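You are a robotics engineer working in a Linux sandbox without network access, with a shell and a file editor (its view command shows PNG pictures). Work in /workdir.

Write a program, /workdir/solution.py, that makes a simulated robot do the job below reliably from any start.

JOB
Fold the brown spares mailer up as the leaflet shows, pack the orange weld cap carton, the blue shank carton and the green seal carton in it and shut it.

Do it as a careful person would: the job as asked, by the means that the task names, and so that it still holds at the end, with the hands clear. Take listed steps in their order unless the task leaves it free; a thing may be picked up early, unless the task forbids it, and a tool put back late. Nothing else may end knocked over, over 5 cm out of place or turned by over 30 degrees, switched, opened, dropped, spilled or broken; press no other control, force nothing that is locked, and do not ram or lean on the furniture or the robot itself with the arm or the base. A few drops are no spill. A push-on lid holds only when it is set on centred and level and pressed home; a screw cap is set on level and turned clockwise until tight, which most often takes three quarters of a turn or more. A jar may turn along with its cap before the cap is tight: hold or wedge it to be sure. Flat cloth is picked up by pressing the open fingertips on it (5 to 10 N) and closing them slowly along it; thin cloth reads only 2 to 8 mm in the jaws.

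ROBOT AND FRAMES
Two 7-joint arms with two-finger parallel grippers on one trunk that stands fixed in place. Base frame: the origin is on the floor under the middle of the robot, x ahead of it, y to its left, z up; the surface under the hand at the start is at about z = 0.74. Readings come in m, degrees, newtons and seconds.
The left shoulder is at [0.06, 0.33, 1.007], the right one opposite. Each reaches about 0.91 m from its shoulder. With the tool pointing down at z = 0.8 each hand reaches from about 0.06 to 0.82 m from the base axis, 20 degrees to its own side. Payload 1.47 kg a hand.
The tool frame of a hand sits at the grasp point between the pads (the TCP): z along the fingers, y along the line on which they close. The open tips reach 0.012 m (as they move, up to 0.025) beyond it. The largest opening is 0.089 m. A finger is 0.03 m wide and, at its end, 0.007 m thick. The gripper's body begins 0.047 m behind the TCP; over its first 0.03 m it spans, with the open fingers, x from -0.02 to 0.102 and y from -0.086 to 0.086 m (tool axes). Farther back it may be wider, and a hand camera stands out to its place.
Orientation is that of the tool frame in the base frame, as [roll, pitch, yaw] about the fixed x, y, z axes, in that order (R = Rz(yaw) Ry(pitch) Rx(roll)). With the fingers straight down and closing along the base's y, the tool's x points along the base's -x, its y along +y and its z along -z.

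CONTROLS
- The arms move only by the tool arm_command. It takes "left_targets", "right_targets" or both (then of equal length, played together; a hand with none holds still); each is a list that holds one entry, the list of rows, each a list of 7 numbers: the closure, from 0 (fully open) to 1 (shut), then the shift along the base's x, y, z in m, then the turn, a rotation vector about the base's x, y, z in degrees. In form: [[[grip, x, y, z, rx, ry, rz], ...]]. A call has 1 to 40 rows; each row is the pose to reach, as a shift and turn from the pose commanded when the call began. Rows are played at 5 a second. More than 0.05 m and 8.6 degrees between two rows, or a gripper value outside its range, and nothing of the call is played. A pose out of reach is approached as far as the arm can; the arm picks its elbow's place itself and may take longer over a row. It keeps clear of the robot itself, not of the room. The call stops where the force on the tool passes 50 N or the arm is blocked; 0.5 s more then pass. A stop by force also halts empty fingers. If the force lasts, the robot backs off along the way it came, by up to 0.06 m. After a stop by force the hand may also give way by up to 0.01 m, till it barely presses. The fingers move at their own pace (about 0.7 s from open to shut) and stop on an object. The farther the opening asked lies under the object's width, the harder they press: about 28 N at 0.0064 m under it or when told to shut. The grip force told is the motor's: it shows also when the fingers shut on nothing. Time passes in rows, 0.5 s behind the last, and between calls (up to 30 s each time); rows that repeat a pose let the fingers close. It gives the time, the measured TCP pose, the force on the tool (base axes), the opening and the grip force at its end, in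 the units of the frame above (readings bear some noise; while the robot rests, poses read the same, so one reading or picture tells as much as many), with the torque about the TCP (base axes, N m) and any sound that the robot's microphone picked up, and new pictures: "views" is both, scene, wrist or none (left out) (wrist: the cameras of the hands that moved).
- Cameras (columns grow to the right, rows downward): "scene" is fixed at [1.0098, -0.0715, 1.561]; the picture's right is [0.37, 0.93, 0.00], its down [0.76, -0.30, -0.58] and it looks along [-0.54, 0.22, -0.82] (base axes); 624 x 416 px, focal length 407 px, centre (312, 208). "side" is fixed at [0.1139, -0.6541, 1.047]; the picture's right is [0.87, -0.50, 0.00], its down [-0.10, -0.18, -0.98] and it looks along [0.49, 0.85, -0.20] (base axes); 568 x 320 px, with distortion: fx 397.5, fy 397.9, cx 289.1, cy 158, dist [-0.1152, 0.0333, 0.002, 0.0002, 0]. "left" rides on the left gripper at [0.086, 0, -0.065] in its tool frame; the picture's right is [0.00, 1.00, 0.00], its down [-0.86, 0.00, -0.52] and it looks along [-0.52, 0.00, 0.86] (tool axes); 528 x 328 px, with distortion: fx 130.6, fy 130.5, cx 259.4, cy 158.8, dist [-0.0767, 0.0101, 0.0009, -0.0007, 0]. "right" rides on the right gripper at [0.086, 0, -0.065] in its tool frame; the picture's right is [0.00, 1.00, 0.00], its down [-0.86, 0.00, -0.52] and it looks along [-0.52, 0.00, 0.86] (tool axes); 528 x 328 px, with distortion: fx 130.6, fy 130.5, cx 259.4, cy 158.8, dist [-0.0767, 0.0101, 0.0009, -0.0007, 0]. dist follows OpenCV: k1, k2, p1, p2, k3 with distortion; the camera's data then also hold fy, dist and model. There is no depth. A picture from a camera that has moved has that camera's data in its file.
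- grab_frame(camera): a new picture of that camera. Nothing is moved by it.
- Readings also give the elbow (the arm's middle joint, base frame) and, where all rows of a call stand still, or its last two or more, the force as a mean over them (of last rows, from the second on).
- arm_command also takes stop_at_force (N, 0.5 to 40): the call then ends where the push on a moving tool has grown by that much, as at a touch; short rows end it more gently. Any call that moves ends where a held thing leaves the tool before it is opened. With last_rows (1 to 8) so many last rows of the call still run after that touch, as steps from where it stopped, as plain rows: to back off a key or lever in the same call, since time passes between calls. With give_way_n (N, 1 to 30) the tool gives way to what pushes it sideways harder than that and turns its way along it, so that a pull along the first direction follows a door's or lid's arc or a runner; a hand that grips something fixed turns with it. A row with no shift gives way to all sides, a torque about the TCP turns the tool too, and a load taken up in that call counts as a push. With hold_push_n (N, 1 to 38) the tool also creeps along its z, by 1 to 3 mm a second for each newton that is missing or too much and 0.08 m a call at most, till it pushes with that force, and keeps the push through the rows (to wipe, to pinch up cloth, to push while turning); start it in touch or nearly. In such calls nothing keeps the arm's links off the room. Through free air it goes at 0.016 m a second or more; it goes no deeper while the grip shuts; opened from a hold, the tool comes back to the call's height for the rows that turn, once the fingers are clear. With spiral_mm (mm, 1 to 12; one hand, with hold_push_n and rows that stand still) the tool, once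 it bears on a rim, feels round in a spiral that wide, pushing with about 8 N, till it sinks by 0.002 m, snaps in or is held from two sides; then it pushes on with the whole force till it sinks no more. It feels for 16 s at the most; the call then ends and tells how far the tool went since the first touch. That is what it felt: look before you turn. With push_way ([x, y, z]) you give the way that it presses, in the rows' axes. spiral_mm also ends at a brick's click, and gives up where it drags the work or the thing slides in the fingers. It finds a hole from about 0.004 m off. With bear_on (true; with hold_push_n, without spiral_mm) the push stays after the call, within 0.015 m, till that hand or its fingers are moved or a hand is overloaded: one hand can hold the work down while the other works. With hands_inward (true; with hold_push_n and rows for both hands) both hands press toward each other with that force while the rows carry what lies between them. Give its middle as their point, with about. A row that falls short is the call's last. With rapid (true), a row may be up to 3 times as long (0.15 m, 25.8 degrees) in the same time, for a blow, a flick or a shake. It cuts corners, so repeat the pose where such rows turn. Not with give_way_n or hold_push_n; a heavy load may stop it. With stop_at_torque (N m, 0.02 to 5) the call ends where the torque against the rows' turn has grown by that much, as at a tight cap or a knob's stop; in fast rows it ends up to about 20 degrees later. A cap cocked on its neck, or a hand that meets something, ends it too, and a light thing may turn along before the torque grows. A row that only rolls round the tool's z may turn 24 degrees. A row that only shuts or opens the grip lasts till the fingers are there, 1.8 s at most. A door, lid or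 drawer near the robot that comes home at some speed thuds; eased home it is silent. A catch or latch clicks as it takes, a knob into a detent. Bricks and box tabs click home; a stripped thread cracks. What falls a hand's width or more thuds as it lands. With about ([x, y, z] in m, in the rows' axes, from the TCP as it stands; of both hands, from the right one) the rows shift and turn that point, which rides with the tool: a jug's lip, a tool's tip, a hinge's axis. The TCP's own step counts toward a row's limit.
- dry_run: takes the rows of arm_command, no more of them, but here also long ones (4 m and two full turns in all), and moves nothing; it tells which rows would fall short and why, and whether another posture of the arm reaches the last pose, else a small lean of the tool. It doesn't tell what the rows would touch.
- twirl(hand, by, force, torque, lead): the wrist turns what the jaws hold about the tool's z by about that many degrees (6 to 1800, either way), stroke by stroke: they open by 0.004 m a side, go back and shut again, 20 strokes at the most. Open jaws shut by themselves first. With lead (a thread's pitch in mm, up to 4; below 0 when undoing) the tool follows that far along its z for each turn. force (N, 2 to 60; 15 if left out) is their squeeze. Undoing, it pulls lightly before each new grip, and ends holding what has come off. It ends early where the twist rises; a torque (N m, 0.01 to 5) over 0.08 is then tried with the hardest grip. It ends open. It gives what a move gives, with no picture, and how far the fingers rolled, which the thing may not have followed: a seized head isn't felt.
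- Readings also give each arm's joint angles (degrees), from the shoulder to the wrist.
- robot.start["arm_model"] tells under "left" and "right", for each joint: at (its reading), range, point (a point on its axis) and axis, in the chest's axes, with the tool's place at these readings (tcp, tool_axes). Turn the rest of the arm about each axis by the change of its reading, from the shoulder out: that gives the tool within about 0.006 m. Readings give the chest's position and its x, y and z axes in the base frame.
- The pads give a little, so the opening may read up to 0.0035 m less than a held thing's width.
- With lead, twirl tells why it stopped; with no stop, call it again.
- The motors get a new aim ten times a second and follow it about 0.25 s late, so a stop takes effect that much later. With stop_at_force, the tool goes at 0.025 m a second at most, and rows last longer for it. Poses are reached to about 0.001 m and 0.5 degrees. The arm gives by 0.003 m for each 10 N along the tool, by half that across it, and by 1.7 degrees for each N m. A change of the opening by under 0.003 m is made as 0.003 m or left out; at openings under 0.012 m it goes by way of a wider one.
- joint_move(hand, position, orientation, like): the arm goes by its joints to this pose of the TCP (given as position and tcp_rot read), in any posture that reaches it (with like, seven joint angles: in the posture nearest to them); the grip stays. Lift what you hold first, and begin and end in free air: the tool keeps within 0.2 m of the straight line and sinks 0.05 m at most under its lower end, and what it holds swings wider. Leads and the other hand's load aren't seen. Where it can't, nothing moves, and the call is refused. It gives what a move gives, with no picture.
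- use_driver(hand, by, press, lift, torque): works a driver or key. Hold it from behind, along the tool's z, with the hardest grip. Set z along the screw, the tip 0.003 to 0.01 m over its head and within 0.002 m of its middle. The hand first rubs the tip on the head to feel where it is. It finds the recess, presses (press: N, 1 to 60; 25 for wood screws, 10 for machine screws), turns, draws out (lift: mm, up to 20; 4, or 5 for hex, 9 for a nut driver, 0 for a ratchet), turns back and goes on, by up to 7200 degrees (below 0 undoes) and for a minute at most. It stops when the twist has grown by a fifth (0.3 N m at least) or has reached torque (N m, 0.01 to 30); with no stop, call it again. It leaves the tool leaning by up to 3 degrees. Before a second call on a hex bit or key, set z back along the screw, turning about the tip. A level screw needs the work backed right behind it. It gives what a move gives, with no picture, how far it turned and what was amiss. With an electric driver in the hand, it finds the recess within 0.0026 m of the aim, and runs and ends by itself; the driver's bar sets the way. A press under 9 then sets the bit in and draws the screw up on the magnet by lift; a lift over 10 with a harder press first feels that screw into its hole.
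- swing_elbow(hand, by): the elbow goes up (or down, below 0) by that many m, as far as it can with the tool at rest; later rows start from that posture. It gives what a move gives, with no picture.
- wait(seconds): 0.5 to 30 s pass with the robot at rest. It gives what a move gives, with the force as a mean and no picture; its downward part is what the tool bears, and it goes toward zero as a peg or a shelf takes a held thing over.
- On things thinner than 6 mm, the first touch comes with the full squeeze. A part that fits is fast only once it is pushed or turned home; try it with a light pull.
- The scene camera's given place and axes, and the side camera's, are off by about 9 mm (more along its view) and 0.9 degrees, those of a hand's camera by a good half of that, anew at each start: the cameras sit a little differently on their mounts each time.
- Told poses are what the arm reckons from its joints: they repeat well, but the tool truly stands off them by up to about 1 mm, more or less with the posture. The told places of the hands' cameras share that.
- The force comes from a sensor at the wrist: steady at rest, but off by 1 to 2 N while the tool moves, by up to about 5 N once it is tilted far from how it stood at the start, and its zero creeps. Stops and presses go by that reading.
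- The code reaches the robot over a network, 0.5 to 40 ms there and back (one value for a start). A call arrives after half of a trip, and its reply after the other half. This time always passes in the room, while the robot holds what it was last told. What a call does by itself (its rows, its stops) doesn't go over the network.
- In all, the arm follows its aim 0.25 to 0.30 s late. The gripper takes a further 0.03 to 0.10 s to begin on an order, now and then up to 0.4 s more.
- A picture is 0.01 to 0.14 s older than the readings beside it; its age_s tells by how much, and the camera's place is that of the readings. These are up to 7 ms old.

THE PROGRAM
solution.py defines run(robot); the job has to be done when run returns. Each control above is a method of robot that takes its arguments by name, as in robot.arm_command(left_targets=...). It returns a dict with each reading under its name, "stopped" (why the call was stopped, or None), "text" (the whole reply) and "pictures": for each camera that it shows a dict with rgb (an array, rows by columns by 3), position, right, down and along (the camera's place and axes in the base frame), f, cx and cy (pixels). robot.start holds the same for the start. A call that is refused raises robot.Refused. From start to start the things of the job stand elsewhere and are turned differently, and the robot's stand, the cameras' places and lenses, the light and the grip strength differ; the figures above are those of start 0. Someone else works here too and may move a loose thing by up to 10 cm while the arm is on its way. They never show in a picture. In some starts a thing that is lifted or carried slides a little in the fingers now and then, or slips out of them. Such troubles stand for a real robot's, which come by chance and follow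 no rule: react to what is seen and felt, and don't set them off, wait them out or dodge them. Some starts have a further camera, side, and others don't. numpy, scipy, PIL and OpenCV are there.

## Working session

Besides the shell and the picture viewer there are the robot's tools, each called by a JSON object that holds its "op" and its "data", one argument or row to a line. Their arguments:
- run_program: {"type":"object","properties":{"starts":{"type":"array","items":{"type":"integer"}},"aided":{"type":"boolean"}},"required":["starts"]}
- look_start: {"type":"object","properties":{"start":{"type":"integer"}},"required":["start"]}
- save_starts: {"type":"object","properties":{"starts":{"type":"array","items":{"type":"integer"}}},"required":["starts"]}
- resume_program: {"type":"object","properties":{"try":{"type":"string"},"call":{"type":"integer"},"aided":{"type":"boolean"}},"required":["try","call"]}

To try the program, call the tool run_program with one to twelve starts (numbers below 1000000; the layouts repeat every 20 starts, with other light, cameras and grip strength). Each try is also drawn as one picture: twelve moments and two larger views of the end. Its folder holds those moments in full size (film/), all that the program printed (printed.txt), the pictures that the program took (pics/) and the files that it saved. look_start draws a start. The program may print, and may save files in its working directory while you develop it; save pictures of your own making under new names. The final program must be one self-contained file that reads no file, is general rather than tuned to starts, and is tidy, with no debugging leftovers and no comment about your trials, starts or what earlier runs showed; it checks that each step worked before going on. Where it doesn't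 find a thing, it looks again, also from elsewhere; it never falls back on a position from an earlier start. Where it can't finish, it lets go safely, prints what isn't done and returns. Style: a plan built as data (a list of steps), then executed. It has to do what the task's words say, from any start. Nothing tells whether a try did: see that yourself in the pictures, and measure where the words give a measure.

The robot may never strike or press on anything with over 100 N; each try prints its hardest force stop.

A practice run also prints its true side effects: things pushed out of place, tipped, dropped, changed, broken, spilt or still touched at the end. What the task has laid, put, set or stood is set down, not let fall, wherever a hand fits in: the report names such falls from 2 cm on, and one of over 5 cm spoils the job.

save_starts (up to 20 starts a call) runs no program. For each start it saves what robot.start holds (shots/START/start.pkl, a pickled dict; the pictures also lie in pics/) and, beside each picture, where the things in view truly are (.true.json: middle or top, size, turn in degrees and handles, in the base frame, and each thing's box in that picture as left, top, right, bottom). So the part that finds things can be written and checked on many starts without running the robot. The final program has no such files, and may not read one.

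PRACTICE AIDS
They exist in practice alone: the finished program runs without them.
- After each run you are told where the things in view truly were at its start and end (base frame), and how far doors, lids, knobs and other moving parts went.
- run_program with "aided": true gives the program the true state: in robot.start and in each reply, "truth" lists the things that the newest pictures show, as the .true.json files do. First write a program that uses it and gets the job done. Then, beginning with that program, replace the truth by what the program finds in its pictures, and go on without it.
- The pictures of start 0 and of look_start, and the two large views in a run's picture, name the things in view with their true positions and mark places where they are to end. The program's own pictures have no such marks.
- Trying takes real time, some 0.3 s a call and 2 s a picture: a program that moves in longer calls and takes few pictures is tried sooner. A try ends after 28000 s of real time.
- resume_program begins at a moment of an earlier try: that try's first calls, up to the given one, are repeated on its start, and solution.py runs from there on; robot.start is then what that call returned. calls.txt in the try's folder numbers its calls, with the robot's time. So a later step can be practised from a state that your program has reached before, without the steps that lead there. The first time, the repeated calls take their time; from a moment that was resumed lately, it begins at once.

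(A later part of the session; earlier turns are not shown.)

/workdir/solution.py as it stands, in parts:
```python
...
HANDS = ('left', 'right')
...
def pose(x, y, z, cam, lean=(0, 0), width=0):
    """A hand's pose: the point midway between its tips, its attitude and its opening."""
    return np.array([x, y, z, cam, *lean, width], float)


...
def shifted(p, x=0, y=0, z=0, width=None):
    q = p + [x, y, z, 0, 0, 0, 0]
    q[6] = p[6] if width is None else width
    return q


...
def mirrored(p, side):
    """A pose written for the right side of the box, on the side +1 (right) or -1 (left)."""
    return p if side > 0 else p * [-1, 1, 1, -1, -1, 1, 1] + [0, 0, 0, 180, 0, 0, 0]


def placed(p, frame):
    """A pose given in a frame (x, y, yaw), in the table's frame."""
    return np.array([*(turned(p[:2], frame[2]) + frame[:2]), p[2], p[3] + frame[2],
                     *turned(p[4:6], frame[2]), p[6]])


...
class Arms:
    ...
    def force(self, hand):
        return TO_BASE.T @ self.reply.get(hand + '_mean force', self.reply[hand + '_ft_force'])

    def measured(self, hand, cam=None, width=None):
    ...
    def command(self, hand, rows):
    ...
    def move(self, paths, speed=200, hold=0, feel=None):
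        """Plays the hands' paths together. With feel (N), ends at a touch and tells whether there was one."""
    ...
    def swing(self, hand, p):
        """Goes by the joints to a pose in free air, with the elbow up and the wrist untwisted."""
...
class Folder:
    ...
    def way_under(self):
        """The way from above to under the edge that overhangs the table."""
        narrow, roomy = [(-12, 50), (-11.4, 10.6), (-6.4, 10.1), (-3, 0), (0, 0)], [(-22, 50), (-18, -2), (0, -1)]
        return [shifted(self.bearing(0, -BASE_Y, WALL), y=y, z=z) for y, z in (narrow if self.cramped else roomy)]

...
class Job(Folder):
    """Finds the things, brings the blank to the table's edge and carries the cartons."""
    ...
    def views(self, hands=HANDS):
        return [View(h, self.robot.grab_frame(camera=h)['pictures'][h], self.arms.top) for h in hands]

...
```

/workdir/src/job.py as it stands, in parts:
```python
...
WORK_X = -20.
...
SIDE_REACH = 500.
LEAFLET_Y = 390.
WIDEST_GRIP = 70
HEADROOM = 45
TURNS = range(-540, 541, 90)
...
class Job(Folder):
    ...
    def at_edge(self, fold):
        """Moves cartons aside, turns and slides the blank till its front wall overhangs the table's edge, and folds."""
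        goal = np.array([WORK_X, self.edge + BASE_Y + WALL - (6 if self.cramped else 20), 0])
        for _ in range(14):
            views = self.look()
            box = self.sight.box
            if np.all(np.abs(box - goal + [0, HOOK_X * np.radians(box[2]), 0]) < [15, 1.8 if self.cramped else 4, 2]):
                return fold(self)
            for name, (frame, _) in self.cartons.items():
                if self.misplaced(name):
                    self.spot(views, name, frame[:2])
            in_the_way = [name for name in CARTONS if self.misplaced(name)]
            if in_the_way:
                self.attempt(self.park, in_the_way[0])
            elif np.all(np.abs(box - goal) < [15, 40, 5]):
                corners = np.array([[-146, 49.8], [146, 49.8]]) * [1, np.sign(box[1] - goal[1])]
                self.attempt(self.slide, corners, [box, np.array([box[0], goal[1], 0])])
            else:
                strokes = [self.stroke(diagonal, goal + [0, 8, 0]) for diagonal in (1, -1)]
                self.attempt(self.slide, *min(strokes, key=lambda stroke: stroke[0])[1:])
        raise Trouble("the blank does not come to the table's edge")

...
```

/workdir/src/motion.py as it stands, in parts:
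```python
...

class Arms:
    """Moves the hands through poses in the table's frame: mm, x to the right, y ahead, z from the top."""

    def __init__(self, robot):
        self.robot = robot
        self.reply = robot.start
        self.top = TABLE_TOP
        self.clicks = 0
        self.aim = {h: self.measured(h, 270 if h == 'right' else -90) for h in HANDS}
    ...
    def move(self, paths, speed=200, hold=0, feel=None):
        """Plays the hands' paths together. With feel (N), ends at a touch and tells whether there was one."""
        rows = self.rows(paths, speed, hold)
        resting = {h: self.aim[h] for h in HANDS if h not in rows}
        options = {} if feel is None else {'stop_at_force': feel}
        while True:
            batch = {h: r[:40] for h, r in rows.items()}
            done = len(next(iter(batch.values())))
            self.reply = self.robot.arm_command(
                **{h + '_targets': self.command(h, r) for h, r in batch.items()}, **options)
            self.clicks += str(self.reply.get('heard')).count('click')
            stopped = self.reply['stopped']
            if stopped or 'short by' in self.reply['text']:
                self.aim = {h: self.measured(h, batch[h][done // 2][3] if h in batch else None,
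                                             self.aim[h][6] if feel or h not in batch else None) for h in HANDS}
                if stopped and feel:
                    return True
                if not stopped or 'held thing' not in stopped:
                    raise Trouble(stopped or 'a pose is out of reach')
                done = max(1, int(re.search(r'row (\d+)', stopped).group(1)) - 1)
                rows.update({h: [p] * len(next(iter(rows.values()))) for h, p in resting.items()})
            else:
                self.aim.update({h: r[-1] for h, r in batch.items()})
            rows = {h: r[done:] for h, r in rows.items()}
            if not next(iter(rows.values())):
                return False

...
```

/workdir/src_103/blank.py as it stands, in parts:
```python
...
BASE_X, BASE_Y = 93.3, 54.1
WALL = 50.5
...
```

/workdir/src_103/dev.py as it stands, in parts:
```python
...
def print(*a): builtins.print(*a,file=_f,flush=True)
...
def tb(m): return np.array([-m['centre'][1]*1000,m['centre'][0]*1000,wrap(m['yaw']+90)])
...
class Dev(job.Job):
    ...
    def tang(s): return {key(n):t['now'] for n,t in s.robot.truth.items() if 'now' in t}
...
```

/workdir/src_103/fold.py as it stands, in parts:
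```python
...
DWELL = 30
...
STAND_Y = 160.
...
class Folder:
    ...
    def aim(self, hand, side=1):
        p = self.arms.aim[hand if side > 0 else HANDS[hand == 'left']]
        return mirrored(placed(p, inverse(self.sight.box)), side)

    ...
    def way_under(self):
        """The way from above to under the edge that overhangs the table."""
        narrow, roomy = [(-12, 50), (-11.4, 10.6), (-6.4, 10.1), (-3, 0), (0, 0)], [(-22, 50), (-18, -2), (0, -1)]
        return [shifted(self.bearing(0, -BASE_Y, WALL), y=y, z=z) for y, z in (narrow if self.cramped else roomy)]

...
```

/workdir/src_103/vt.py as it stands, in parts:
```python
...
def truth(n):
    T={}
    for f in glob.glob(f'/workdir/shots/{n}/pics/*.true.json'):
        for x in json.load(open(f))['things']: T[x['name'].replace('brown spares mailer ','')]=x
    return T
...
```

```bash
cd /workdir; ./L 2; ./B
```

```text
#### 108_start61

==0 survey @0  top 740.6
==1 calibrate @11  edge 386.5 379 [23] q=0.00 [-64 684 147] [23] blue [120 488 119] [23] green [-329 588 37] [23] orange [-291 724 18]
==2 crease_bac @23 [26] q=0.95 [-63 684 147] back=0/-0 [44] q=0.94 [-64 683 147] back=0/-0 [62] q=0.95 [-63 684 147] back=0/-0 [80] q=0.95 [-63 684 147] back=0/-0 [89] q=0.94 [22 555 94] back=0/-0 [98] q=0.93 [-22 469 1] back=0 [116] q=0.80 [-23 468 1] back=35
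==3 stand_fron @116 [119] q=0.81 [-23 468 1] front=5 [138] q=0.82 [-23 468 2] front=88
== stop 4 @138
#### 108_start68

==0 survey @0  top 740.7
==1 calibrate @11  edge 185.9 429 [23] q=0.00 [-31 339 -16] [23] blue [254 331 63] [23] green [-379 404 62] [23] orange [-398 258 149]
==2 crease_bac @23 [26] q=0.96 [-31 338 -16] back=0/0 [44] q=0.98 [-31 338 -16] back=0/0 [52] q=0.92 [-19 295 2] back=0 [60] q=0.84 [-20 283 0] back=0
 ! 68 right hand out of reach, approached as far as the arm can: row 15 (row 15: the arm would meet the robot's body; short by 0.003 m and 0.0 degrees)  T: a pose is out of reach
 ! 69 right hand out of reach, approached as far as the arm can: row 1 (row 1: the arm would meet the robot's body; short by 0.003 m and 0.0 degrees) [74] q=0.89 [-21 284 0] back=0 [77] q=0.91 [-21 284 0] back=-0
 ! 85 right hand out of reach, approached as far as the arm can: row 15 (row 15: the arm would meet the robot's body; short by 0.003 m and 0.0 degrees)  T: a pose is out of reach
 ! 86 right hand out of reach, approached as far as the arm can: row 1 (row 1: the arm would meet the robot's body; short by 0.003 m and 0.0 degrees) [91] q=0.90 [-22 286 0] back=-0 [94] q=0.89 [-22 286 0] back=-0
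 ! 102 right hand out of reach, approached as far as the arm can: row 15 (row 15: the arm would meet the robot's body; short by 0.003 m and 0.0 degrees)  T: a pose is out of reach
 ! 103 right hand out of reach, approached as far as the arm can: row 1 (row 1: the arm would meet the robot's body; short by 0.003 m and 0.0 degrees) [108] q=0.89 [-23 287 0] back=-0 [111] q=0.84 [-23 287 0] back=-0 [119] q=0.89 [-23 284 0] back=-0
 ! 127 right hand out of reach, approached as far as the arm can: row 15 (row 15: the arm would meet the robot's body; short by 0.003 m and 0.0 degrees)  T: a pose is out of reach
 ! 128 right hand out of reach, approached as far as the arm can: row 1 (row 1: the arm would meet the robot's body; short by 0.003 m and 0.0 degrees) [133] q=0.91 [-24 285 0] back=-0 FAILED crease the back wall
1374 lines, longest 120
```

```bash
cd /workdir; cat > src/reach.py <<'E'
from dev import *
import dev
def main(robot):
    j=job.Job(robot); A=j.arms; j.edge=187; A.top=740.7
    for hand,side in zip(HANDS,(-1,1)): A.swing(hand,mirrored(pose(270,400,260,0),side))
    j.sight.box=np.array([-20,285.6,0]); way=[placed(p,j.sight.box) for p in j.way_under()]
    for p in way: dev.print(p)
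    A.move({'right':[pose(150,260,120,180),shifted(way[0],z=10)]})
    def ok(rows):
        t=robot.dry_run(right_targets=A.command('right',rows))['text']
        return 'short' not in t, t
    base=way[-1]
    for z in (30,24,20,16,14,12,10,8,6,4,2,0):
        lo,hi=-24,2
        while hi-lo>.3:
            m=(lo+hi)/2
            if ok([shifted(base,y=m,z=z)])[0]: hi=m
            else: lo=m
        dev.print(z,round(hi,1),ok([shifted(base,y=lo,z=z)])[1][30:120])
    for y in (288,287,286,285,284,283,282,281):
        j.sight.box=np.array([-20,y,0]); way=[placed(p,j.sight.box) for p in j.way_under()]
        rows=[way[0]]+[q for a,b in zip(way,way[1:]) for q in np.linspace(a,b,int(np.ceil(np.linalg.norm((b-a)[:3])/3))+1)[1:]]
        dev.print(y,ok(rows)[1][:130])
E
printf "import sys; sys.path.insert(0,'/workdir/src')\nimport reach\ndef run(robot): reach.main(robot)\n" > solution.py
```

```text
(no output)
```

{"op": "run_program", "data": {
  "starts": [68],
  "aided": true
}}

```text
start 68: the program ran to its end; ended at 14 s after 107 calls; force stops 0; side effects: none; picture: runs/109_start68/film.png
truly, at the start (base frame, m): brown spares mailer middle [0.339, 0.031, 0.741], turned -106.0 degrees; orange weld cap carton middle [0.26, 0.4, 0.753], turned 61.0 degrees; brown spares mailer inside top [0.343, 0.03, 0.743], turned -106.0 degrees; blue shank carton middle [0.33, -0.254, 0.753], turned 153.0 degrees; green seal carton middle [0.405, 0.382, 0.75], turned 154.0 degrees; brown spares mailer tuck flap middle [0.561, -0.034, 0.741], turned to -0.0 degrees (shut 90.0, open 0.0); brown spares mailer lid middle [0.49, -0.013, 0.741], turned to -0.0 degrees (shut 90.0, open 0.0); leaflet middle [0.736, 0.063, 0.873], turned -94.0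 degrees; brown spares mailer left lid wing middle [0.519, 0.083, 0.741], turned to 0.0 degrees (shut 90.0, open 0.0); brown spares mailer right lid wing middle [0.463, -0.11, 0.741], turned to 0.0 degrees (shut 90.0, open 0.0); brown spares mailer back wall middle [0.415, 0.009, 0.741], turned to -0.0 degrees (shut 90.0, open 0.0); brown spares mailer left back ear middle [0.446, 0.118, 0.741], turned to 0.0 degrees (shut 90.0, open 0.0); brown spares mailer right back ear middle [0.382, -0.1, 0.741], turned to 0.0 degrees (shut 90.0, open 0.0); red hose coupler middle [0.38, 0.61, 0.748], turned 0.0 degrees; brown spares mailer left outer wall middle [0.372, 0.145, 0.741], turned to -0.0 degrees (shut 90.0, open 0.0); blue hose coupler middle [0.31, 0.61, 0.748], turned 0.0 degrees
truly, at the end (base frame, m): brown spares mailer middle [0.339, 0.031, 0.741], turned -106.0 degrees; orange weld cap carton middle [0.26, 0.4, 0.753], turned 61.0 degrees; brown spares mailer inside top [0.343, 0.03, 0.743], turned -106.0 degrees; blue shank carton middle [0.33, -0.254, 0.753], turned 153.0 degrees; green seal carton middle [0.405, 0.382, 0.75], turned 154.0 degrees; brown spares mailer right front ear middle [0.232, -0.056, 0.741], turned to -0.0 degrees (shut 90.0, open 0.0); brown spares mailer front wall middle [0.263, 0.053, 0.741], turned to 0.0 degrees (shut 90.0, open 0.0); brown spares mailer right outer wall middle [0.306, -0.083, 0.741], turned to -0.0 degrees (shut 90.0, open 0.0); brown spares mailer right wall top middle [0.297, -0.111, 0.741], turned to 0.0 degrees (shut 90.0, open 0.0); brown spares mailer right inner wall middle [0.29, -0.138, 0.741], turned to 0.0 degrees (shut 90.0, open 0.0); brown spares mailer right back ear middle [0.382, -0.1,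 0.741], turned to 0.0 degrees (shut 90.0, open 0.0); brown spares mailer back wall middle [0.415, 0.009, 0.741], turned to -0.0 degrees (shut 90.0, open 0.0); brown spares mailer left front ear middle [0.296, 0.162, 0.741], turned to -0.0 degrees (shut 90.0, open 0.0); brown spares mailer left outer wall middle [0.372, 0.145, 0.741], turned to -0.0 degrees (shut 90.0, open 0.0); brown spares mailer left inner wall middle [0.388, 0.2, 0.741], turned to 0.0 degrees (shut 90.0, open 0.0); brown spares mailer right lid wing middle [0.463, -0.11, 0.741], turned to 0.0 degrees (shut 90.0, open 0.0)
truly, parts that move: brown spares mailer tuck flap turns from 90 (shut) to 0 (open) degrees: -0 at the start, -0 to -0 on the way, -0 at the end; brown spares mailer lid turns from 90 (shut) to 0 (open) degrees: -0 at the start, -0 to -0 on the way, -0 at the end; brown spares mailer left lid wing turns from 90 (shut) to 0 (open) degrees: 0 at the start, 0 to 0 on the way, 0 at the end; brown spares mailer right lid wing turns from 90 (shut) to 0 (open) degrees: 0 at the start, 0 to 0 on the way, 0 at the end; brown spares mailer back wall turns from 90 (shut) to 0 (open) degrees: -0 at the start, -0 to -0 on the way, -0 at the end; brown spares mailer left back ear turns from 90 (shut) to 0 (open) degrees: 0 at the start, 0 to 0 on the way, 0 at the end; brown spares mailer right back ear turns from 90 (shut) to 0 (open) degrees: 0 at the start, 0 to 0 on the way, 0 at the end; brown spares mailer left outer wall turns from 90 (shut) to 0 (open) degrees: -0 at the start, -0 to -0 on the way, -0 at the end
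```

```bash
cd /workdir; ./B; cat runs/109_*/log.txt; grep -h "edge 18" runs/*_start{8,28,48,68,88}/log.txt 2>/dev/null
```

```text
1374 lines, longest 120
[ 35.  206.7  46.1 180.    0.  -15.   66. ]
[ 35.  207.3   6.7 180.    0.  -15.   66. ]
[ 35.  212.3   6.2 180.    0.  -15.   66. ]
[ 35.  215.7  -3.9 180.    0.  -15.   66. ]
[ 35.  218.7  -3.9 180.    0.  -15.   66. ]
30 -23.8 
24 -23.8 
20 -23.8 
16 -23.8 
14 -19.7 ow 1 (row 1: the arm would meet the robot's body; short by 0.004 m and 0.0 degrees; no cle
12 -15.7 ow 1 (row 1: the arm would meet the robot's body; short by 0.003 m and 0.0 degrees; no cle
10 -14.9 ow 1 (row 1: the arm would meet the robot's body; short by 0.004 m and 0.0 degrees; no cle
8 -7.8 ow 1 (row 1: the arm would meet the robot's body; short by 0.003 m and 0.0 degrees; no cle
6 -7.3 ow 1 (row 1: the arm would meet the robot's body; short by 0.004 m and 0.0 degrees; no cle
4 -6.7 ow 1 (row 1: the arm would meet the robot's body; short by 0.005 m and 0.0 degrees; no cle
2 -6.1 ow 1 (row 1: the arm would meet the robot's body; short by 0.005 m and 0.0 degrees; no cle
0 -5.5 ow 1 (row 1: the arm would meet the robot's body; short by 0.005 m and 0.0 degrees; no cle
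288 every row is in reach
287 every row is in reach
286 every row is in reach
285 every row is in reach
284 every row is in reach
283 right hand would fall short: row 17, 18, 19, 20, 21, 22 (row 17: the arm would meet the robot's body; short by 0.005 m and 0.0 deg
282 right hand would fall short: row 17, 18, 19, 20, 21, 22 (row 17: the arm would meet the robot's body; short by 0.005 m and 0.0 deg
281 right hand would fall short: row 15, 17, 18, 19, 20, 21, 22 (row 15: the arm would meet the robot's body; short by 0.004 m and 0.0
 edge 185.9 429
 edge 186.2 429
 edge 186.2 429
 edge 185.9 429
```

```bash
cd /workdir/src; python3 - <<'E'
def edit(p,*pairs):
    s=open(p).read()
    for a,b in pairs:
        assert s.count(a)==1,a
        s=s.replace(a,b)
    open(p,'w').write(s)
edit('motion.py',("if stopped or 'short by' in self.reply['text']:","if stopped or falls_short(self.reply['text'], done):"),
('class Arms:','''def falls_short(text, count):
    """Whether a reply tells of more than a few missed rows, or of the last of count rows."""
    few = re.findall(r'can: row (?:\\d+, ){0,2}(\\d+) \\(', text)
    return text.count('short by') > sum(int(last) < count for last in few)


class Arms:'''))
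edit('fold.py',("[(-12, 50), (-11.4, 10.6), (-6.4, 10.1), (-3, 0), (0, 0)], [(-22","[(-12, 50), (-11, 11), (-5.7, 10.3), (-2.5, 0), (0, 0)], [(-22"))
edit('job.py',("        goal = np.array([WORK_X, self.edge + BASE_Y + WALL - (6 if self.cramped else 20), 0])\n",
"        free_edge = max(self.edge - 6, STAND_Y + FINGER_ROOM) if self.cramped else self.edge - 20\n        goal = np.array([WORK_X, free_edge + WALL + BASE_Y, 0])\n"),
("LEAFLET_Y = 390.\n","LEAFLET_Y = 390.\nFINGER_ROOM = 20.6\n"))
E
python3 -c "
from motion import *
t='right hand out of reach, approached as far as the arm can: row 15 (row 15: the arm would meet the robot\'s body; short by 0.003 m and 0.0 degrees)'
print(falls_short(t,21),falls_short(t,15),falls_short('ok',3),falls_short(t.replace('row 15 (','row 12, 13, 14, 15 ('),21),falls_short(t.replace('row 15 (','row 14, 15 ('),21))"
cd ..; ./D "stop=4"
```

```text
False True False True False
```

{"op": "run_program", "data": {
  "starts": [68,88,108,128,148],
  "aided": true
}}

```text
start 68: the program ran to its end; ended at 409 s after 212 calls; force stops 1, the hardest at 59 N; side effects: none; picture: runs/110_start68/film.png
truly, at the start (base frame, m): brown spares mailer middle [0.339, 0.031, 0.741], turned -106.0 degrees; orange weld cap carton middle [0.26, 0.4, 0.753], turned 61.0 degrees; brown spares mailer inside top [0.343, 0.03, 0.743], turned -106.0 degrees; blue shank carton middle [0.33, -0.254, 0.753], turned 153.0 degrees; green seal carton middle [0.405, 0.382, 0.75], turned 154.0 degrees; brown spares mailer tuck flap middle [0.561, -0.034, 0.741], turned to -0.0 degrees (shut 90.0, open 0.0); brown spares mailer lid middle [0.49, -0.013, 0.741], turned to -0.0 degrees (shut 90.0, open 0.0); leaflet middle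 [0.736, 0.063, 0.873], turned -94.0 degrees; brown spares mailer left lid wing middle [0.519, 0.083, 0.741], turned to 0.0 degrees (shut 90.0, open 0.0); brown spares mailer right lid wing middle [0.463, -0.11, 0.741], turned to 0.0 degrees (shut 90.0, open 0.0); brown spares mailer back wall middle [0.415, 0.009, 0.741], turned to -0.0 degrees (shut 90.0, open 0.0); brown spares mailer left back ear middle [0.446, 0.118, 0.741], turned to 0.0 degrees (shut 90.0, open 0.0); brown spares mailer right back ear middle [0.382, -0.1, 0.741], turned to 0.0 degrees (shut 90.0, open 0.0); red hose coupler middle [0.38, 0.61, 0.748], turned 0.0 degrees; brown spares mailer left outer wall middle [0.372, 0.145, 0.741], turned to -0.0 degrees (shut 90.0, open 0.0); blue hose coupler middle [0.31, 0.61, 0.748], turned 0.0 degrees
truly, at the end (base frame, m): brown spares mailer middle [0.284, 0.02, 0.742], turned -90.0 degrees; orange weld cap carton middle [0.26, 0.4, 0.753], turned 61.0 degrees; brown spares mailer inside top [0.288, 0.02, 0.743], turned -90.0 degrees; blue shank carton middle [0.33, -0.28, 0.753], turned -180.0 degrees; green seal carton middle [0.405, 0.382, 0.75], turned 154.0 degrees; brown spares mailer left inner wall middle [0.284, 0.196, 0.742], turned to -0.0 degrees (shut 90.0, open 0.0); brown spares mailer right inner wall middle [0.284, -0.156, 0.742], turned to 0.0 degrees (shut 90.0, open 0.0); brown spares mailer left wall top middle [0.284, 0.168, 0.742], turned to 0.1 degrees (shut 90.0, open 0.0); brown spares mailer right wall top middle [0.284, -0.128, 0.742], turned to 0.1 degrees (shut 90.0, open 0.0); brown spares mailer left outer wall middle [0.284, 0.139, 0.742], turned to 0.0 degrees (shut 90.0, open 0.0); brown spares mailer right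 outer wall middle [0.284, -0.099, 0.742], turned to 0.0 degrees (shut 90.0, open 0.0); brown spares mailer left back ear middle [0.358, 0.133, 0.755], turned to 0.3 degrees (shut 90.0, open 0.0); brown spares mailer right back ear middle [0.358, -0.094, 0.755], turned to 0.0 degrees (shut 90.0, open 0.0); brown spares mailer left front ear middle [0.218, 0.129, 0.766], turned to -35.0 degrees (shut 90.0, open 0.0); brown spares mailer right front ear middle [0.218, -0.089, 0.766], turned to -35.0 degrees (shut 90.0, open 0.0); brown spares mailer left lid wing middle [0.425, 0.12, 0.8], turned to 0.2 degrees (shut 90.0, open 0.0)
truly, parts that move: brown spares mailer tuck flap turns from 90 (shut) to 0 (open) degrees: -0 at the start, -0 to -0 on the way, -0 at the end; brown spares mailer lid turns from 90 (shut) to 0 (open) degrees: -0 at the start, -0 to 0.5 on the way, -0 at the end; brown spares mailer left lid wing turns from 90 (shut) to 0 (open) degrees: 0 at the start, 0 to 0.2 on the way, 0.2 at the end; brown spares mailer right lid wing turns from 90 (shut) to 0 (open) degrees: 0 at the start, 0 to 0 on the way, 0 at the end; brown spares mailer back wall turns from 90 (shut) to 0 (open) degrees: -0 at the start, -0 to 85.7 on the way, 33.8 at the end; brown spares mailer left back ear turns from 90 (shut) to 0 (open) degrees: 0 at the start, 0 to 0.4 on the way, 0.3 at the end; brown spares mailer right back ear turns from 90 (shut) to 0 (open) degrees: 0 at the start, 0 to 0 on the way, 0 at the end; brown spares mailer left outer wall turns from 90 (shut) to 0 (open) degrees: -0 at the start, -0 to 1.5 on the way, 0 at the end

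start 88: the program ran to its end; ended at 210 s after 108 calls; force stops 0; side effects: none; picture: runs/110_start88/film.png
truly, at the start (base frame, m): brown spares mailer middle [0.339, 0.031, 0.741], turned -106.0 degrees; orange weld cap carton middle [0.26, 0.4, 0.753], turned 61.0 degrees; brown spares mailer inside top [0.343, 0.03, 0.743], turned -106.0 degrees; blue shank carton middle [0.33, -0.254, 0.753], turned 153.0 degrees; green seal carton middle [0.405, 0.382, 0.75], turned 154.0 degrees; brown spares mailer left inner wall middle [0.388, 0.2, 0.741], turned to 0.0 degrees (shut 90.0, open 0.0); brown spares mailer lid middle [0.49, -0.013, 0.741], turned to -0.0 degrees (shut 90.0, open 0.0); brown spares mailer back wall middle [0.415, 0.009, 0.741], turned to -0.0 degrees (shut 90.0, open 0.0); brown spares mailer right lid wing middle [0.463, -0.11, 0.741], turned to 0.0 degrees (shut 90.0, open 0.0); brown spares mailer left wall top middle [0.38, 0.173, 0.741], turned to 0.0 degrees (shut 90.0, open 0.0); brown spares mailer tuck flap middle [0.561, -0.034, 0.741], turned to -0.0 degrees (shut 90.0, open 0.0); brown spares mailer right back ear middle [0.382, -0.1, 0.741], turned to 0.0 degrees (shut 90.0, open 0.0); brown spares mailer left lid wing middle [0.519, 0.083, 0.741], turned to 0.0 degrees (shut 90.0, open 0.0); brown spares mailer left outer wall middle [0.372, 0.145, 0.741], turned to -0.0 degrees (shut 90.0, open 0.0); brown spares mailer left back ear middle [0.446, 0.118, 0.741], turned to 0.0 degrees (shut 90.0, open 0.0); brown spares mailer left front ear middle [0.296, 0.162, 0.741], turned to -0.0 degrees (shut 90.0, open 0.0)
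truly, at the end (base frame, m): brown spares mailer middle [0.289, 0.021, 0.741], turned -87.0 degrees; orange weld cap carton middle [0.26, 0.4, 0.753], turned 61.0 degrees; brown spares mailer inside top [0.293, 0.021, 0.743], turned -87.0 degrees; blue shank carton middle [0.333, -0.28, 0.753], turned -180.0 degrees; green seal carton middle [0.405, 0.382, 0.75], turned 154.0 degrees; brown spares mailer right inner wall middle [0.297, -0.155, 0.742], turned to 0.0 degrees (shut 90.0, open 0.0); brown spares mailer left inner wall middle [0.281, 0.197, 0.742], turned to 0.0 degrees (shut 90.0, open 0.0); brown spares mailer right wall top middle [0.296, -0.126, 0.742], turned to 0.0 degrees (shut 90.0, open 0.0); brown spares mailer left wall top middle [0.283, 0.169, 0.742], turned to 0.0 degrees (shut 90.0, open 0.0); brown spares mailer right front ear middle [0.235, -0.094, 0.765], turned to -7.1 degrees (shut 90.0, open 0.0); brown spares mailer right outer wall middle [0.294, -0.098, 0.742], turned to 0.1 degrees (shut 90.0, open 0.0); brown spares mailer left back ear middle [0.357, 0.138, 0.756], turned to 0.4 degrees (shut 90.0, open 0.0); brown spares mailer left outer wall middle [0.284, 0.14, 0.742], turned to 0.1 degrees (shut 90.0, open 0.0); brown spares mailer left front ear middle [0.225, 0.132, 0.765], turned to -7.1 degrees (shut 90.0, open 0.0); brown spares mailer right back ear middle [0.367, -0.089, 0.756], turned to 0.0 degrees (shut 90.0, open 0.0); brown spares mailer left lid wing middle [0.422, 0.128, 0.805], turned to 0.2 degrees (shut 90.0, open 0.0)
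truly, parts that move: brown spares mailer left inner wall turns from 90 (shut) to 0 (open) degrees: 0 at the start, 0 to 0 on the way, 0 at the end; brown spares mailer lid turns from 90 (shut) to 0 (open) degrees: -0 at the start, -0 to 0.5 on the way, 0.4 at the end; brown spares mailer back wall turns from 90 (shut) to 0 (open) degrees: -0 at the start, -0 to 86 on the way, 37.1 at the end; brown spares mailer right lid wing turns from 90 (shut) to 0 (open) degrees: 0 at the start, 0 to 0 on the way, 0 at the end; brown spares mailer left wall top turns from 90 (shut) to 0 (open) degrees: 0 at the start, 0 to 0 on the way, 0 at the end; brown spares mailer tuck flap turns from 90 (shut) to 0 (open) degrees: -0 at the start, -0 to -0 on the way, -0 at the end; brown spares mailer right back ear turns from 90 (shut) to 0 (open) degrees: 0 at the start, 0 to 0 on the way, 0 at the end; brown spares mailer left lid wing turns from 90 (shut) to 0 (open) degrees: 0 at the start, 0 to 0.2 on the way, 0.2 at the end

start 108: the program ran to its end; ended at 203 s after 110 calls; force stops 1, the hardest at 62 N; side effects: none; picture: runs/110_start108/film.png
truly, at the start (base frame, m): brown spares mailer middle [0.339, 0.031, 0.741], turned -106.0 degrees; orange weld cap carton middle [0.26, 0.4, 0.753], turned 61.0 degrees; brown spares mailer inside top [0.343, 0.03, 0.743], turned -106.0 degrees; blue shank carton middle [0.33, -0.254, 0.753], turned 153.0 degrees; green seal carton middle [0.405, 0.382, 0.75], turned 154.0 degrees; red hose coupler middle [0.38, 0.61, 0.748], turned 0.0 degrees; brown spares mailer right back ear middle [0.382, -0.1, 0.741], turned to 0.0 degrees (shut 90.0, open 0.0); brown spares mailer right outer wall middle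 [0.306, -0.083, 0.741], turned to -0.0 degrees (shut 90.0, open 0.0); brown spares mailer right lid wing middle [0.463, -0.11, 0.741], turned to 0.0 degrees (shut 90.0, open 0.0); brown spares mailer back wall middle [0.415, 0.009, 0.741], turned to -0.0 degrees (shut 90.0, open 0.0); brown spares mailer right wall top middle [0.297, -0.111, 0.741], turned to 0.0 degrees (shut 90.0, open 0.0); brown spares mailer right inner wall middle [0.289, -0.138, 0.741], turned to 0.0 degrees (shut 90.0, open 0.0); brown spares mailer lid middle [0.49, -0.013, 0.741], turned to -0.0 degrees (shut 90.0, open 0.0); blue hose coupler middle [0.31, 0.61, 0.748], turned 0.0 degrees; brown spares mailer right front ear middle [0.232, -0.056, 0.741], turned to -0.0 degrees (shut 90.0, open 0.0); brown spares mailer left inner wall middle [0.388, 0.2, 0.741], turned to 0.0 degrees (shut 90.0, open 0.0)
truly, at the end (base frame, m): brown spares mailer middle [0.316, 0.022, 0.741], turned -82.0 degrees; orange weld cap carton middle [0.26, 0.4, 0.753], turned 61.0 degrees; brown spares mailer inside top [0.32, 0.022, 0.743], turned -82.0 degrees; blue shank carton middle [0.332, -0.28, 0.753], turned -180.0 degrees; green seal carton middle [0.405, 0.382, 0.75], turned 154.0 degrees; brown spares mailer right front ear middle [0.269, -0.099, 0.764], turned to 0.3 degrees (shut 90.0, open 0.0); brown spares mailer left inner wall middle [0.293, 0.197, 0.742], turned to -0.0 degrees (shut 90.0, open 0.0); brown spares mailer right inner wall middle [0.339, -0.153, 0.742], turned to 0.0 degrees (shut 90.0, open 0.0); brown spares mailer left wall top middle [0.296, 0.168, 0.742], turned to 0.1 degrees (shut 90.0, open 0.0); brown spares mailer right wall top middle [0.335, -0.125, 0.742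], turned to 0.0 degrees (shut 90.0, open 0.0); brown spares mailer left back ear middle [0.374, 0.144, 0.755], turned to 0.2 degrees (shut 90.0, open 0.0); brown spares mailer left outer wall middle [0.3, 0.14, 0.742], turned to 0.1 degrees (shut 90.0, open 0.0); brown spares mailer right outer wall middle [0.331, -0.096, 0.742], turned to 0.0 degrees (shut 90.0, open 0.0); brown spares mailer left front ear middle [0.239, 0.126, 0.764], turned to 0.3 degrees (shut 90.0, open 0.0); brown spares mailer left lid wing middle [0.441, 0.14, 0.801], turned to 0.2 degrees (shut 90.0, open 0.0); brown spares mailer right back ear middle [0.404, -0.081, 0.755], turned to 0.0 degrees (shut 90.0, open 0.0)
truly, parts that move: brown spares mailer right back ear turns from 90 (shut) to 0 (open) degrees: 0 at the start, 0 to 0 on the way, 0 at the end; brown spares mailer right outer wall turns from 90 (shut) to 0 (open) degrees: -0 at the start, -0 to 1 on the way, 0 at the end; brown spares mailer right lid wing turns from 90 (shut) to 0 (open) degrees: 0 at the start, 0 to 0 on the way, 0 at the end; brown spares mailer back wall turns from 90 (shut) to 0 (open) degrees: -0 at the start, -0 to 85.8 on the way, 34.6 at the end; brown spares mailer right wall top turns from 90 (shut) to 0 (open) degrees: 0 at the start, 0 to 0 on the way, 0 at the end; brown spares mailer right inner wall turns from 90 (shut) to 0 (open) degrees: 0 at the start, 0 to 0 on the way, 0 at the end; brown spares mailer lid turns from 90 (shut) to 0 (open) degrees: -0 at the start, -0 to 0.5 on the way, 0.2 at the end; brown spares mailer right front ear turns from 90 (shut) to 0 (open) degrees: -0 at the start, -0 to 0.3 on the way, 0.3 at the end

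start 128: the program ran to its end; ended at 209 s after 108 calls; force stops 0; side effects: none; picture: runs/110_start128/film.png
truly, at the start (base frame, m): brown spares mailer middle [0.339, 0.031, 0.741], turned -106.0 degrees; orange weld cap carton middle [0.26, 0.4, 0.753], turned 61.0 degrees; brown spares mailer inside top [0.343, 0.03, 0.743], turned -106.0 degrees; blue shank carton middle [0.33, -0.254, 0.753], turned 153.0 degrees; green seal carton middle [0.405, 0.382, 0.75], turned 154.0 degrees; brown spares mailer lid middle [0.49, -0.013, 0.741], turned to -0.0 degrees (shut 90.0, open 0.0); brown spares mailer back wall middle [0.415, 0.009, 0.741], turned to -0.0 degrees (shut 90.0, open 0.0); brown spares mailer right lid wing middle [0.463, -0.11, 0.741], turned to 0.0 degrees (shut 90.0, open 0.0); brown spares mailer tuck flap middle [0.561, -0.034, 0.741], turned to -0.0 degrees (shut 90.0, open 0.0); brown spares mailer right back ear middle [0.382, -0.1, 0.741], turned to 0.0 degrees (shut 90.0, open 0.0); brown spares mailer left lid wing middle [0.519, 0.083, 0.741], turned to 0.0 degrees (shut 90.0, open 0.0); brown spares mailer left back ear middle [0.446, 0.118, 0.741], turned to 0.0 degrees (shut 90.0, open 0.0); brown spares mailer right outer wall middle [0.306, -0.083, 0.741], turned to -0.0 degrees (shut 90.0, open 0.0); brown spares mailer right wall top middle [0.297, -0.111, 0.741], turned to 0.0 degrees (shut 90.0, open 0.0); brown spares mailer left outer wall middle [0.372, 0.145, 0.741], turned to -0.0 degrees (shut 90.0, open 0.0); brown spares mailer right inner wall middle [0.29, -0.138, 0.741], turned to 0.0 degrees (shut 90.0, open 0.0)
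truly, at the end (base frame, m): brown spares mailer middle [0.289, 0.021, 0.741], turned -88.0 degrees; orange weld cap carton middle [0.26, 0.4, 0.753], turned 61.0 degrees; brown spares mailer inside top [0.293, 0.021, 0.743], turned -88.0 degrees; blue shank carton middle [0.333, -0.28, 0.753], turned 180.0 degrees; green seal carton middle [0.405, 0.382, 0.75], turned 154.0 degrees; brown spares mailer right inner wall middle [0.294, -0.155, 0.742], turned to 0.0 degrees (shut 90.0, open 0.0); brown spares mailer left inner wall middle [0.284, 0.197, 0.742], turned to 0.0 degrees (shut 90.0, open 0.0); brown spares mailer right wall top middle [0.293, -0.127, 0.742], turned to 0.0 degrees (shut 90.0, open 0.0); brown spares mailer left wall top middle [0.285, 0.169, 0.742], turned to 0.0 degrees (shut 90.0, open 0.0); brown spares mailer right front ear middle [0.232, -0.094, 0.765], turned to -9.6 degrees (shut 90.0, open 0.0); brown spares mailer right outer wall middle [0.292, -0.098, 0.742], turned to 0.0 degrees (shut 90.0, open 0.0); brown spares mailer left outer wall middle [0.286, 0.14, 0.742], turned to 0.1 degrees (shut 90.0, open 0.0); brown spares mailer left back ear middle [0.36, 0.136, 0.756], turned to 0.3 degrees (shut 90.0, open 0.0); brown spares mailer left front ear middle [0.226, 0.132, 0.765], turned to -9.6 degrees (shut 90.0, open 0.0); brown spares mailer right back ear middle [0.366, -0.09, 0.756], turned to 0.0 degrees (shut 90.0, open 0.0); brown spares mailer left lid wing middle [0.425, 0.125, 0.802], turned to 0.2 degrees (shut 90.0, open 0.0)
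truly, parts that move: brown spares mailer lid turns from 90 (shut) to 0 (open) degrees: -0 at the start, -0 to 0.5 on the way, 0.4 at the end; brown spares mailer back wall turns from 90 (shut) to 0 (open) degrees: -0 at the start, -0 to 85.5 on the way, 35.4 at the end; brown spares mailer right lid wing turns from 90 (shut) to 0 (open) degrees: 0 at the start, 0 to 0 on the way, 0 at the end; brown spares mailer tuck flap turns from 90 (shut) to 0 (open) degrees: -0 at the start, -0 to -0 on the way, -0 at the end; brown spares mailer right back ear turns from 90 (shut) to 0 (open) degrees: 0 at the start, 0 to 0 on the way, 0 at the end; brown spares mailer left lid wing turns from 90 (shut) to 0 (open) degrees: 0 at the start, 0 to 0.2 on the way, 0.2 at the end; brown spares mailer left back ear turns from 90 (shut) to 0 (open) degrees: 0 at the start, 0 to 0.3 on the way, 0.3 at the end; brown spares mailer right outer wall turns from 90 (shut) to 0 (open) degrees: -0 at the start, -0 to 1.2 on the way, 0 at the end

start 148: the program ran to its end; ended at 214 s after 110 calls; force stops 0; side effects: none; picture: runs/110_start148/film.png
truly, at the start (base frame, m): brown spares mailer middle [0.339, 0.031, 0.741], turned -106.0 degrees; orange weld cap carton middle [0.26, 0.4, 0.753], turned 61.0 degrees; brown spares mailer inside top [0.343, 0.03, 0.743], turned -106.0 degrees; blue shank carton middle [0.33, -0.254, 0.753], turned 153.0 degrees; green seal carton middle [0.405, 0.382, 0.75], turned 154.0 degrees; brown spares mailer lid middle [0.49, -0.013, 0.741], turned to -0.0 degrees (shut 90.0, open 0.0); brown spares mailer right lid wing middle [0.463, -0.11, 0.741], turned to 0.0 degrees (shut 90.0, open 0.0); brown spares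 mailer back wall middle [0.415, 0.009, 0.741], turned to -0.0 degrees (shut 90.0, open 0.0); brown spares mailer right back ear middle [0.382, -0.1, 0.741], turned to 0.0 degrees (shut 90.0, open 0.0); brown spares mailer tuck flap middle [0.561, -0.034, 0.741], turned to -0.0 degrees (shut 90.0, open 0.0); brown spares mailer left lid wing middle [0.519, 0.083, 0.741], turned to 0.0 degrees (shut 90.0, open 0.0); brown spares mailer right outer wall middle [0.306, -0.083, 0.741], turned to -0.0 degrees (shut 90.0, open 0.0); brown spares mailer left inner wall middle [0.388, 0.2, 0.741], turned to 0.0 degrees (shut 90.0, open 0.0); brown spares mailer left back ear middle [0.446, 0.118, 0.741], turned to 0.0 degrees (shut 90.0, open 0.0); brown spares mailer right wall top middle [0.297, -0.111, 0.741], turned to 0.0 degrees (shut 90.0, open 0.0); brown spares mailer left wall top middle [0.38, 0.173, 0.741], turned to 0.0 degrees (shut 90.0, open 0.0)
truly, at the end (base frame, m): brown spares mailer middle [0.289, 0.02, 0.742], turned -88.0 degrees; orange weld cap carton middle [0.26, 0.4, 0.753], turned 61.0 degrees; brown spares mailer inside top [0.293, 0.02, 0.743], turned -88.0 degrees; blue shank carton middle [0.331, -0.28, 0.753], turned 180.0 degrees; green seal carton middle [0.405, 0.382, 0.75], turned 154.0 degrees; brown spares mailer right inner wall middle [0.295, -0.156, 0.742], turned to 0.0 degrees (shut 90.0, open 0.0); brown spares mailer left inner wall middle [0.282, 0.196, 0.742], turned to 0.0 degrees (shut 90.0, open 0.0); brown spares mailer right wall top middle [0.294, -0.128, 0.742], turned to 0.0 degrees (shut 90.0, open 0.0); brown spares mailer left wall top middle [0.283, 0.168, 0.742], turned to 0.0 degrees (shut 90.0, open 0.0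); brown spares mailer right front ear middle [0.232, -0.095, 0.765], turned to -12.3 degrees (shut 90.0, open 0.0); brown spares mailer right outer wall middle [0.293, -0.099, 0.742], turned to 0.0 degrees (shut 90.0, open 0.0); brown spares mailer left outer wall middle [0.285, 0.139, 0.742], turned to 0.1 degrees (shut 90.0, open 0.0); brown spares mailer left back ear middle [0.358, 0.136, 0.756], turned to 0.3 degrees (shut 90.0, open 0.0); brown spares mailer left front ear middle [0.224, 0.131, 0.765], turned to -12.3 degrees (shut 90.0, open 0.0); brown spares mailer right back ear middle [0.367, -0.09, 0.756], turned to 0.0 degrees (shut 90.0, open 0.0); brown spares mailer left lid wing middle [0.424, 0.126, 0.802], turned to 0.2 degrees (shut 90.0, open 0.0)
truly, parts that move: brown spares mailer lid turns from 90 (shut) to 0 (open) degrees: -0 at the start, -0 to 0.5 on the way, 0.4 at the end; brown spares mailer right lid wing turns from 90 (shut) to 0 (open) degrees: 0 at the start, 0 to 0 on the way, 0 at the end; brown spares mailer back wall turns from 90 (shut) to 0 (open) degrees: -0 at the start, -0 to 86 on the way, 35.4 at the end; brown spares mailer right back ear turns from 90 (shut) to 0 (open) degrees: 0 at the start, 0 to 0 on the way, 0 at the end; brown spares mailer tuck flap turns from 90 (shut) to 0 (open) degrees: -0 at the start, -0 to -0 on the way, -0 at the end; brown spares mailer left lid wing turns from 90 (shut) to 0 (open) degrees: 0 at the start, 0 to 0.2 on the way, 0.2 at the end; brown spares mailer right outer wall turns from 90 (shut) to 0 (open) degrees: -0 at the start, -0 to 1.1 on the way, 0 at the end; brown spares mailer left inner wall turns from 90 (shut) to 0 (open) degrees: 0 at the start, 0 to 0 on the way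, 0 at the end
```

```bash
cd /workdir; ./B; ./L 5 | cut -c1-330
```

```text
1382 lines, longest 120

#### 110_start108

==0 survey @0  top 741.1
==1 calibrate @11  edge 188.0 429 [23] q=0.00 [-30 340 -16] [23] blue [254 333 63] [23] green [-378 404 63] err[4.4 -0.6 -1.5] [23] orange [-397 261 149]
==2 crease_bac @23 [26] q=0.93 [-30 340 -16] back=0/-0 [44] q=0.93 [-30 340 -16] back=0/-0 [52] q=0.89 [-19 298 2] back=0 [60] q=0.82 [-20 286 0] back=0 [78] q=0.77 [-20 291 1] back=36
==3 stand_fron @78 [81] q=0.78 [-20 291 1] front=5 [89] q=0.83 [-20 286 0] front=7
 stop 101 stopped in row 13 (right hand): the force on the tool passed [0.8 1.9 1.6] [1.4 -1.2 0.9]
 T: stopped in row 13 (right hand): the force on the tool passed its limit [107] q=0.90 [-21 316 8] front=71 [110] q=0.92 [-21 316 8] front=71
== stop 4 @110
#### 110_start128

==0 survey @0  top 740.2
==1 calibrate @11  edge 187.8 428 [23] q=0.00 [-32 339 -16] [23] blue [254 330 63] [23] green [-381 405 62] [23] orange [-399 261 154] err[1.5 0.9 3.2]
==2 crease_bac @23 [26] q=0.96 [-32 339 -16] back=0/-0 [44] q=0.97 [-32 339 -16] back=0/-0 [52] q=0.93 [-20 298 2] back=0 [60] q=0.88 [-22 286 0] back=0 [78] q=0.77 [-22 290 1] back=35
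==3 stand_fron @78 [81] q=0.78 [-21 290 1] front=6 [89] q=0.78 [-22 286 0] front=5 [108] q=0.88 [-22 289 1] front=84
== stop 4 @108
#### 110_start148

==0 survey @0  top 740.5
==1 calibrate @11  edge 187.3 428 [23] q=0.00 [-31 339 -16] [23] blue [254 331 63] [23] green [-382 404 62] [23] orange [-400 260 148] err[-0. -0.1 -3.2]
==2 crease_bac @23 [26] q=0.94 [-31 339 -16] back=0/-0 [44] q=0.95 [-32 339 -16] back=0/-0 [52] q=0.92 [-20 297 2] back=0 [60] q=0.85 [-21 286 0] back=0 [80] q=0.77 [-20 291 2] back=36 rq3=48
==3 stand_fron @80 [83] q=0.76 [-20 291 2] front=2 rq3=48 [91] q=0.72 [-21 286 0] front=6 [110] q=0.79 [-21 289 2] front=86
== stop 4 @110
#### 110_start68

==0 survey @0  top 740.6
==1 calibrate @11  edge 185.8 429 [23] q=0.00 [-31 339 -16] [23] blue [254 331 63] [23] green [-380 403 63] [23] orange [-398 258 157] err[1.7 -2.2 5.6]
==2 crease_bac @23 [26] q=0.96 [-31 339 -16] back=0/0
 stop 35 stopped in row 2 (right hand): the held thing left the tool; [0.1 0. -0.3] [0.1 0.6 0.]  T: the blue carton slipped out of the hand [44] q=0.96 [-31 339 -16] back=0/0 [62] q=0.97 [-31 338 -16] back=0/0 [70] q=0.93 [-19 297 3] back=0 [78] q=0.83 [-21 284 0] back=0 [96] q=0.78 [-21 288 1] back=35
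==3 stand_fron @96 [99] q=0.76 [-21 288 1] front=6 [107] q=0.84 [-22 285 0] front=11
 stop 119 stopped in row 12 (right hand): the force on the tool passed [0. 0.9 2.2] [-0.2 -0.6 1.2]
 T: stopped in row 12 (right hand): the force on the tool passed its limit [125] q=0.93 [-24 314 6] front=71 rq3=-45 [128] q=0.92 [-24 314 6] front=70 rq3=-47 [131] q=0.92 [-24 314 6] front=70 rq3=-47 [139] q=0.78 [-19 292 0] front=69 rq3=-46 [147] q=0.84 [-18 285 0] front=64 rq3=-50 [166] q=0.81 [-18 285 0] front=45 rfe=6/-31 l
#### 110_start88

==0 survey @0  top 739.7
==1 calibrate @11  edge 186.9 429 [23] q=0.00 [-30 339 -16] [23] blue [254 329 64] [23] green [-379 405 62] [23] orange [-398 260 -24] err[1.6 -0.2 4.8]
==2 crease_bac @23 [26] q=0.95 [-30 339 -16] back=0/-0 [44] q=0.95 [-30 339 -16] back=0/-0 [52] q=0.93 [-19 297 2] back=0 [60] q=0.87 [-21 285 0] back=0 [78] q=0.78 [-21 289 1] back=36
==3 stand_fron @78 [81] q=0.78 [-21 289 1] front=4 [89] q=0.79 [-21 286 0] front=8 [108] q=0.89 [-20 290 2] front=84
== stop 4 @108
```

```bash
cd /workdir; for s in 108 128; do sed -n 88,110p runs/110_start$s/calls.txt | awk '{printf "%s:%s%s ", $1,$2,substr($4,1,1)}'; echo; done; grep -n "self.note" src/fold.py | head; sed -n '/def stand_front/,/def stand_back/p' src/fold.py
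cat >> src/ex.py <<'E'
class Front(Dev):
    def say(s,lab):
        if s.robot.n<s.robot.upto: return
        A=s.arms; s.views(['right']); m=s.robot.truth.get('brown spares mailer'); T=s.tang()
        print(f"[{s.robot.n}] {lab} d{tb(m)-s.sight.box if m else ''} t{m['tilt'] if m else ''} front={T.get('front')} R e{(A.measured('right')-A.aim['right'])[:3]} F{A.force('right')} L F{A.force('left')} q{np.int32(A.reply['right_joint angles'])}")
    def go(s,speed=200,hold=0,feel=None,side=1,**paths):
        if hold==DWELL:
            s.say('pre')
            for i,p in enumerate(paths['right']):
                super().go(speed=speed,right=p); s.say(i)
            raise SystemExit
        return super().go(speed,hold,feel,side,**paths)
E
printf "import sys; sys.path.insert(0,'/workdir/src')\nimport dev,ex\ndef run(robot): dev.main(robot,cls=ex.Front,resume=('110_start108',3))\n" > solution.py
```

```text
88:155.1g 89:155.2g 90:162.2a 91:164.8a 92:165.8a 93:167.3a 94:168.7a 95:169.9a 96:171.1a 97:176.6a 98:182.4a 99:184.0a 100:185.6a 101:188.6a 102:189.8a 103:191.6a 104:198.2a 105:199.8a 106:199.8g 107:199.8g 108:202.8a 109:202.8g 110:202.9g 
88:157.6g 89:157.6g 90:164.6a 91:167.0a 92:168.0a 93:169.6a 94:170.9a 95:172.1a 96:173.3a 97:178.1a 98:183.8a 99:185.4a 100:187.0a 101:195.6a 102:196.5a 103:199.7a 104:201.1a 105:207.7a 106:209.3a 107:209.3g 108:209.3g 
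105:        self.note('hooked')
115:        self.note('lifted')
117:        self.note('tipped')
120:        self.note('holder off')
135:        self.note('raised')
141:        self.note('pressed')
160:        self.note('pressed')
191:            self.note('pressed')
257:            self.note('pinch')
264:            self.note('stroked')
    def stand_front(self):
        """Holds the base down, lifts the front wall by its edge and folds it over, so that it springs back upright."""
        def raised(*angles):
            return [self.bearing(a, -BASE_Y, WALL) for a in angles]

        def pushed(angle, reach, depth=0):
            out, up = pushing(angle, reach, 25, depth)
            return pose(HOOK_X, -BASE_Y - out, up, 180, (0, -25))

        self.hook_under(standing(-36, 17, CARD, 90, (0, -4), OPEN))
        self.go(right=raised(*range(0, 106, 5)), speed=30)
        self.note('raised')
        back = raised(85, 70, 55, 48)
        self.go(right=back + [shifted(back[-1], y=-25, z=25)])
        over = [pushed(a, WALL, 12) for a in (40, 50, 60, 75, 90, 105, 120)] + [pushed(140, 38), pushed(160, 35)]
        self.go(right=[shifted(over[0], y=-25, z=15), shifted(over[0], y=-12)], hold=2)
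        self.go(right=over + [pushed(166, 35)], speed=60, hold=DWELL)
        self.note('pressed')
        self.go(right=over[:2:-1] + [shifted(over[3], y=-15, z=30), pose(130, -90, 130, 180)], speed=120)
        self.go(left=self.rise('left', 130))

    def stand_back(self):
```

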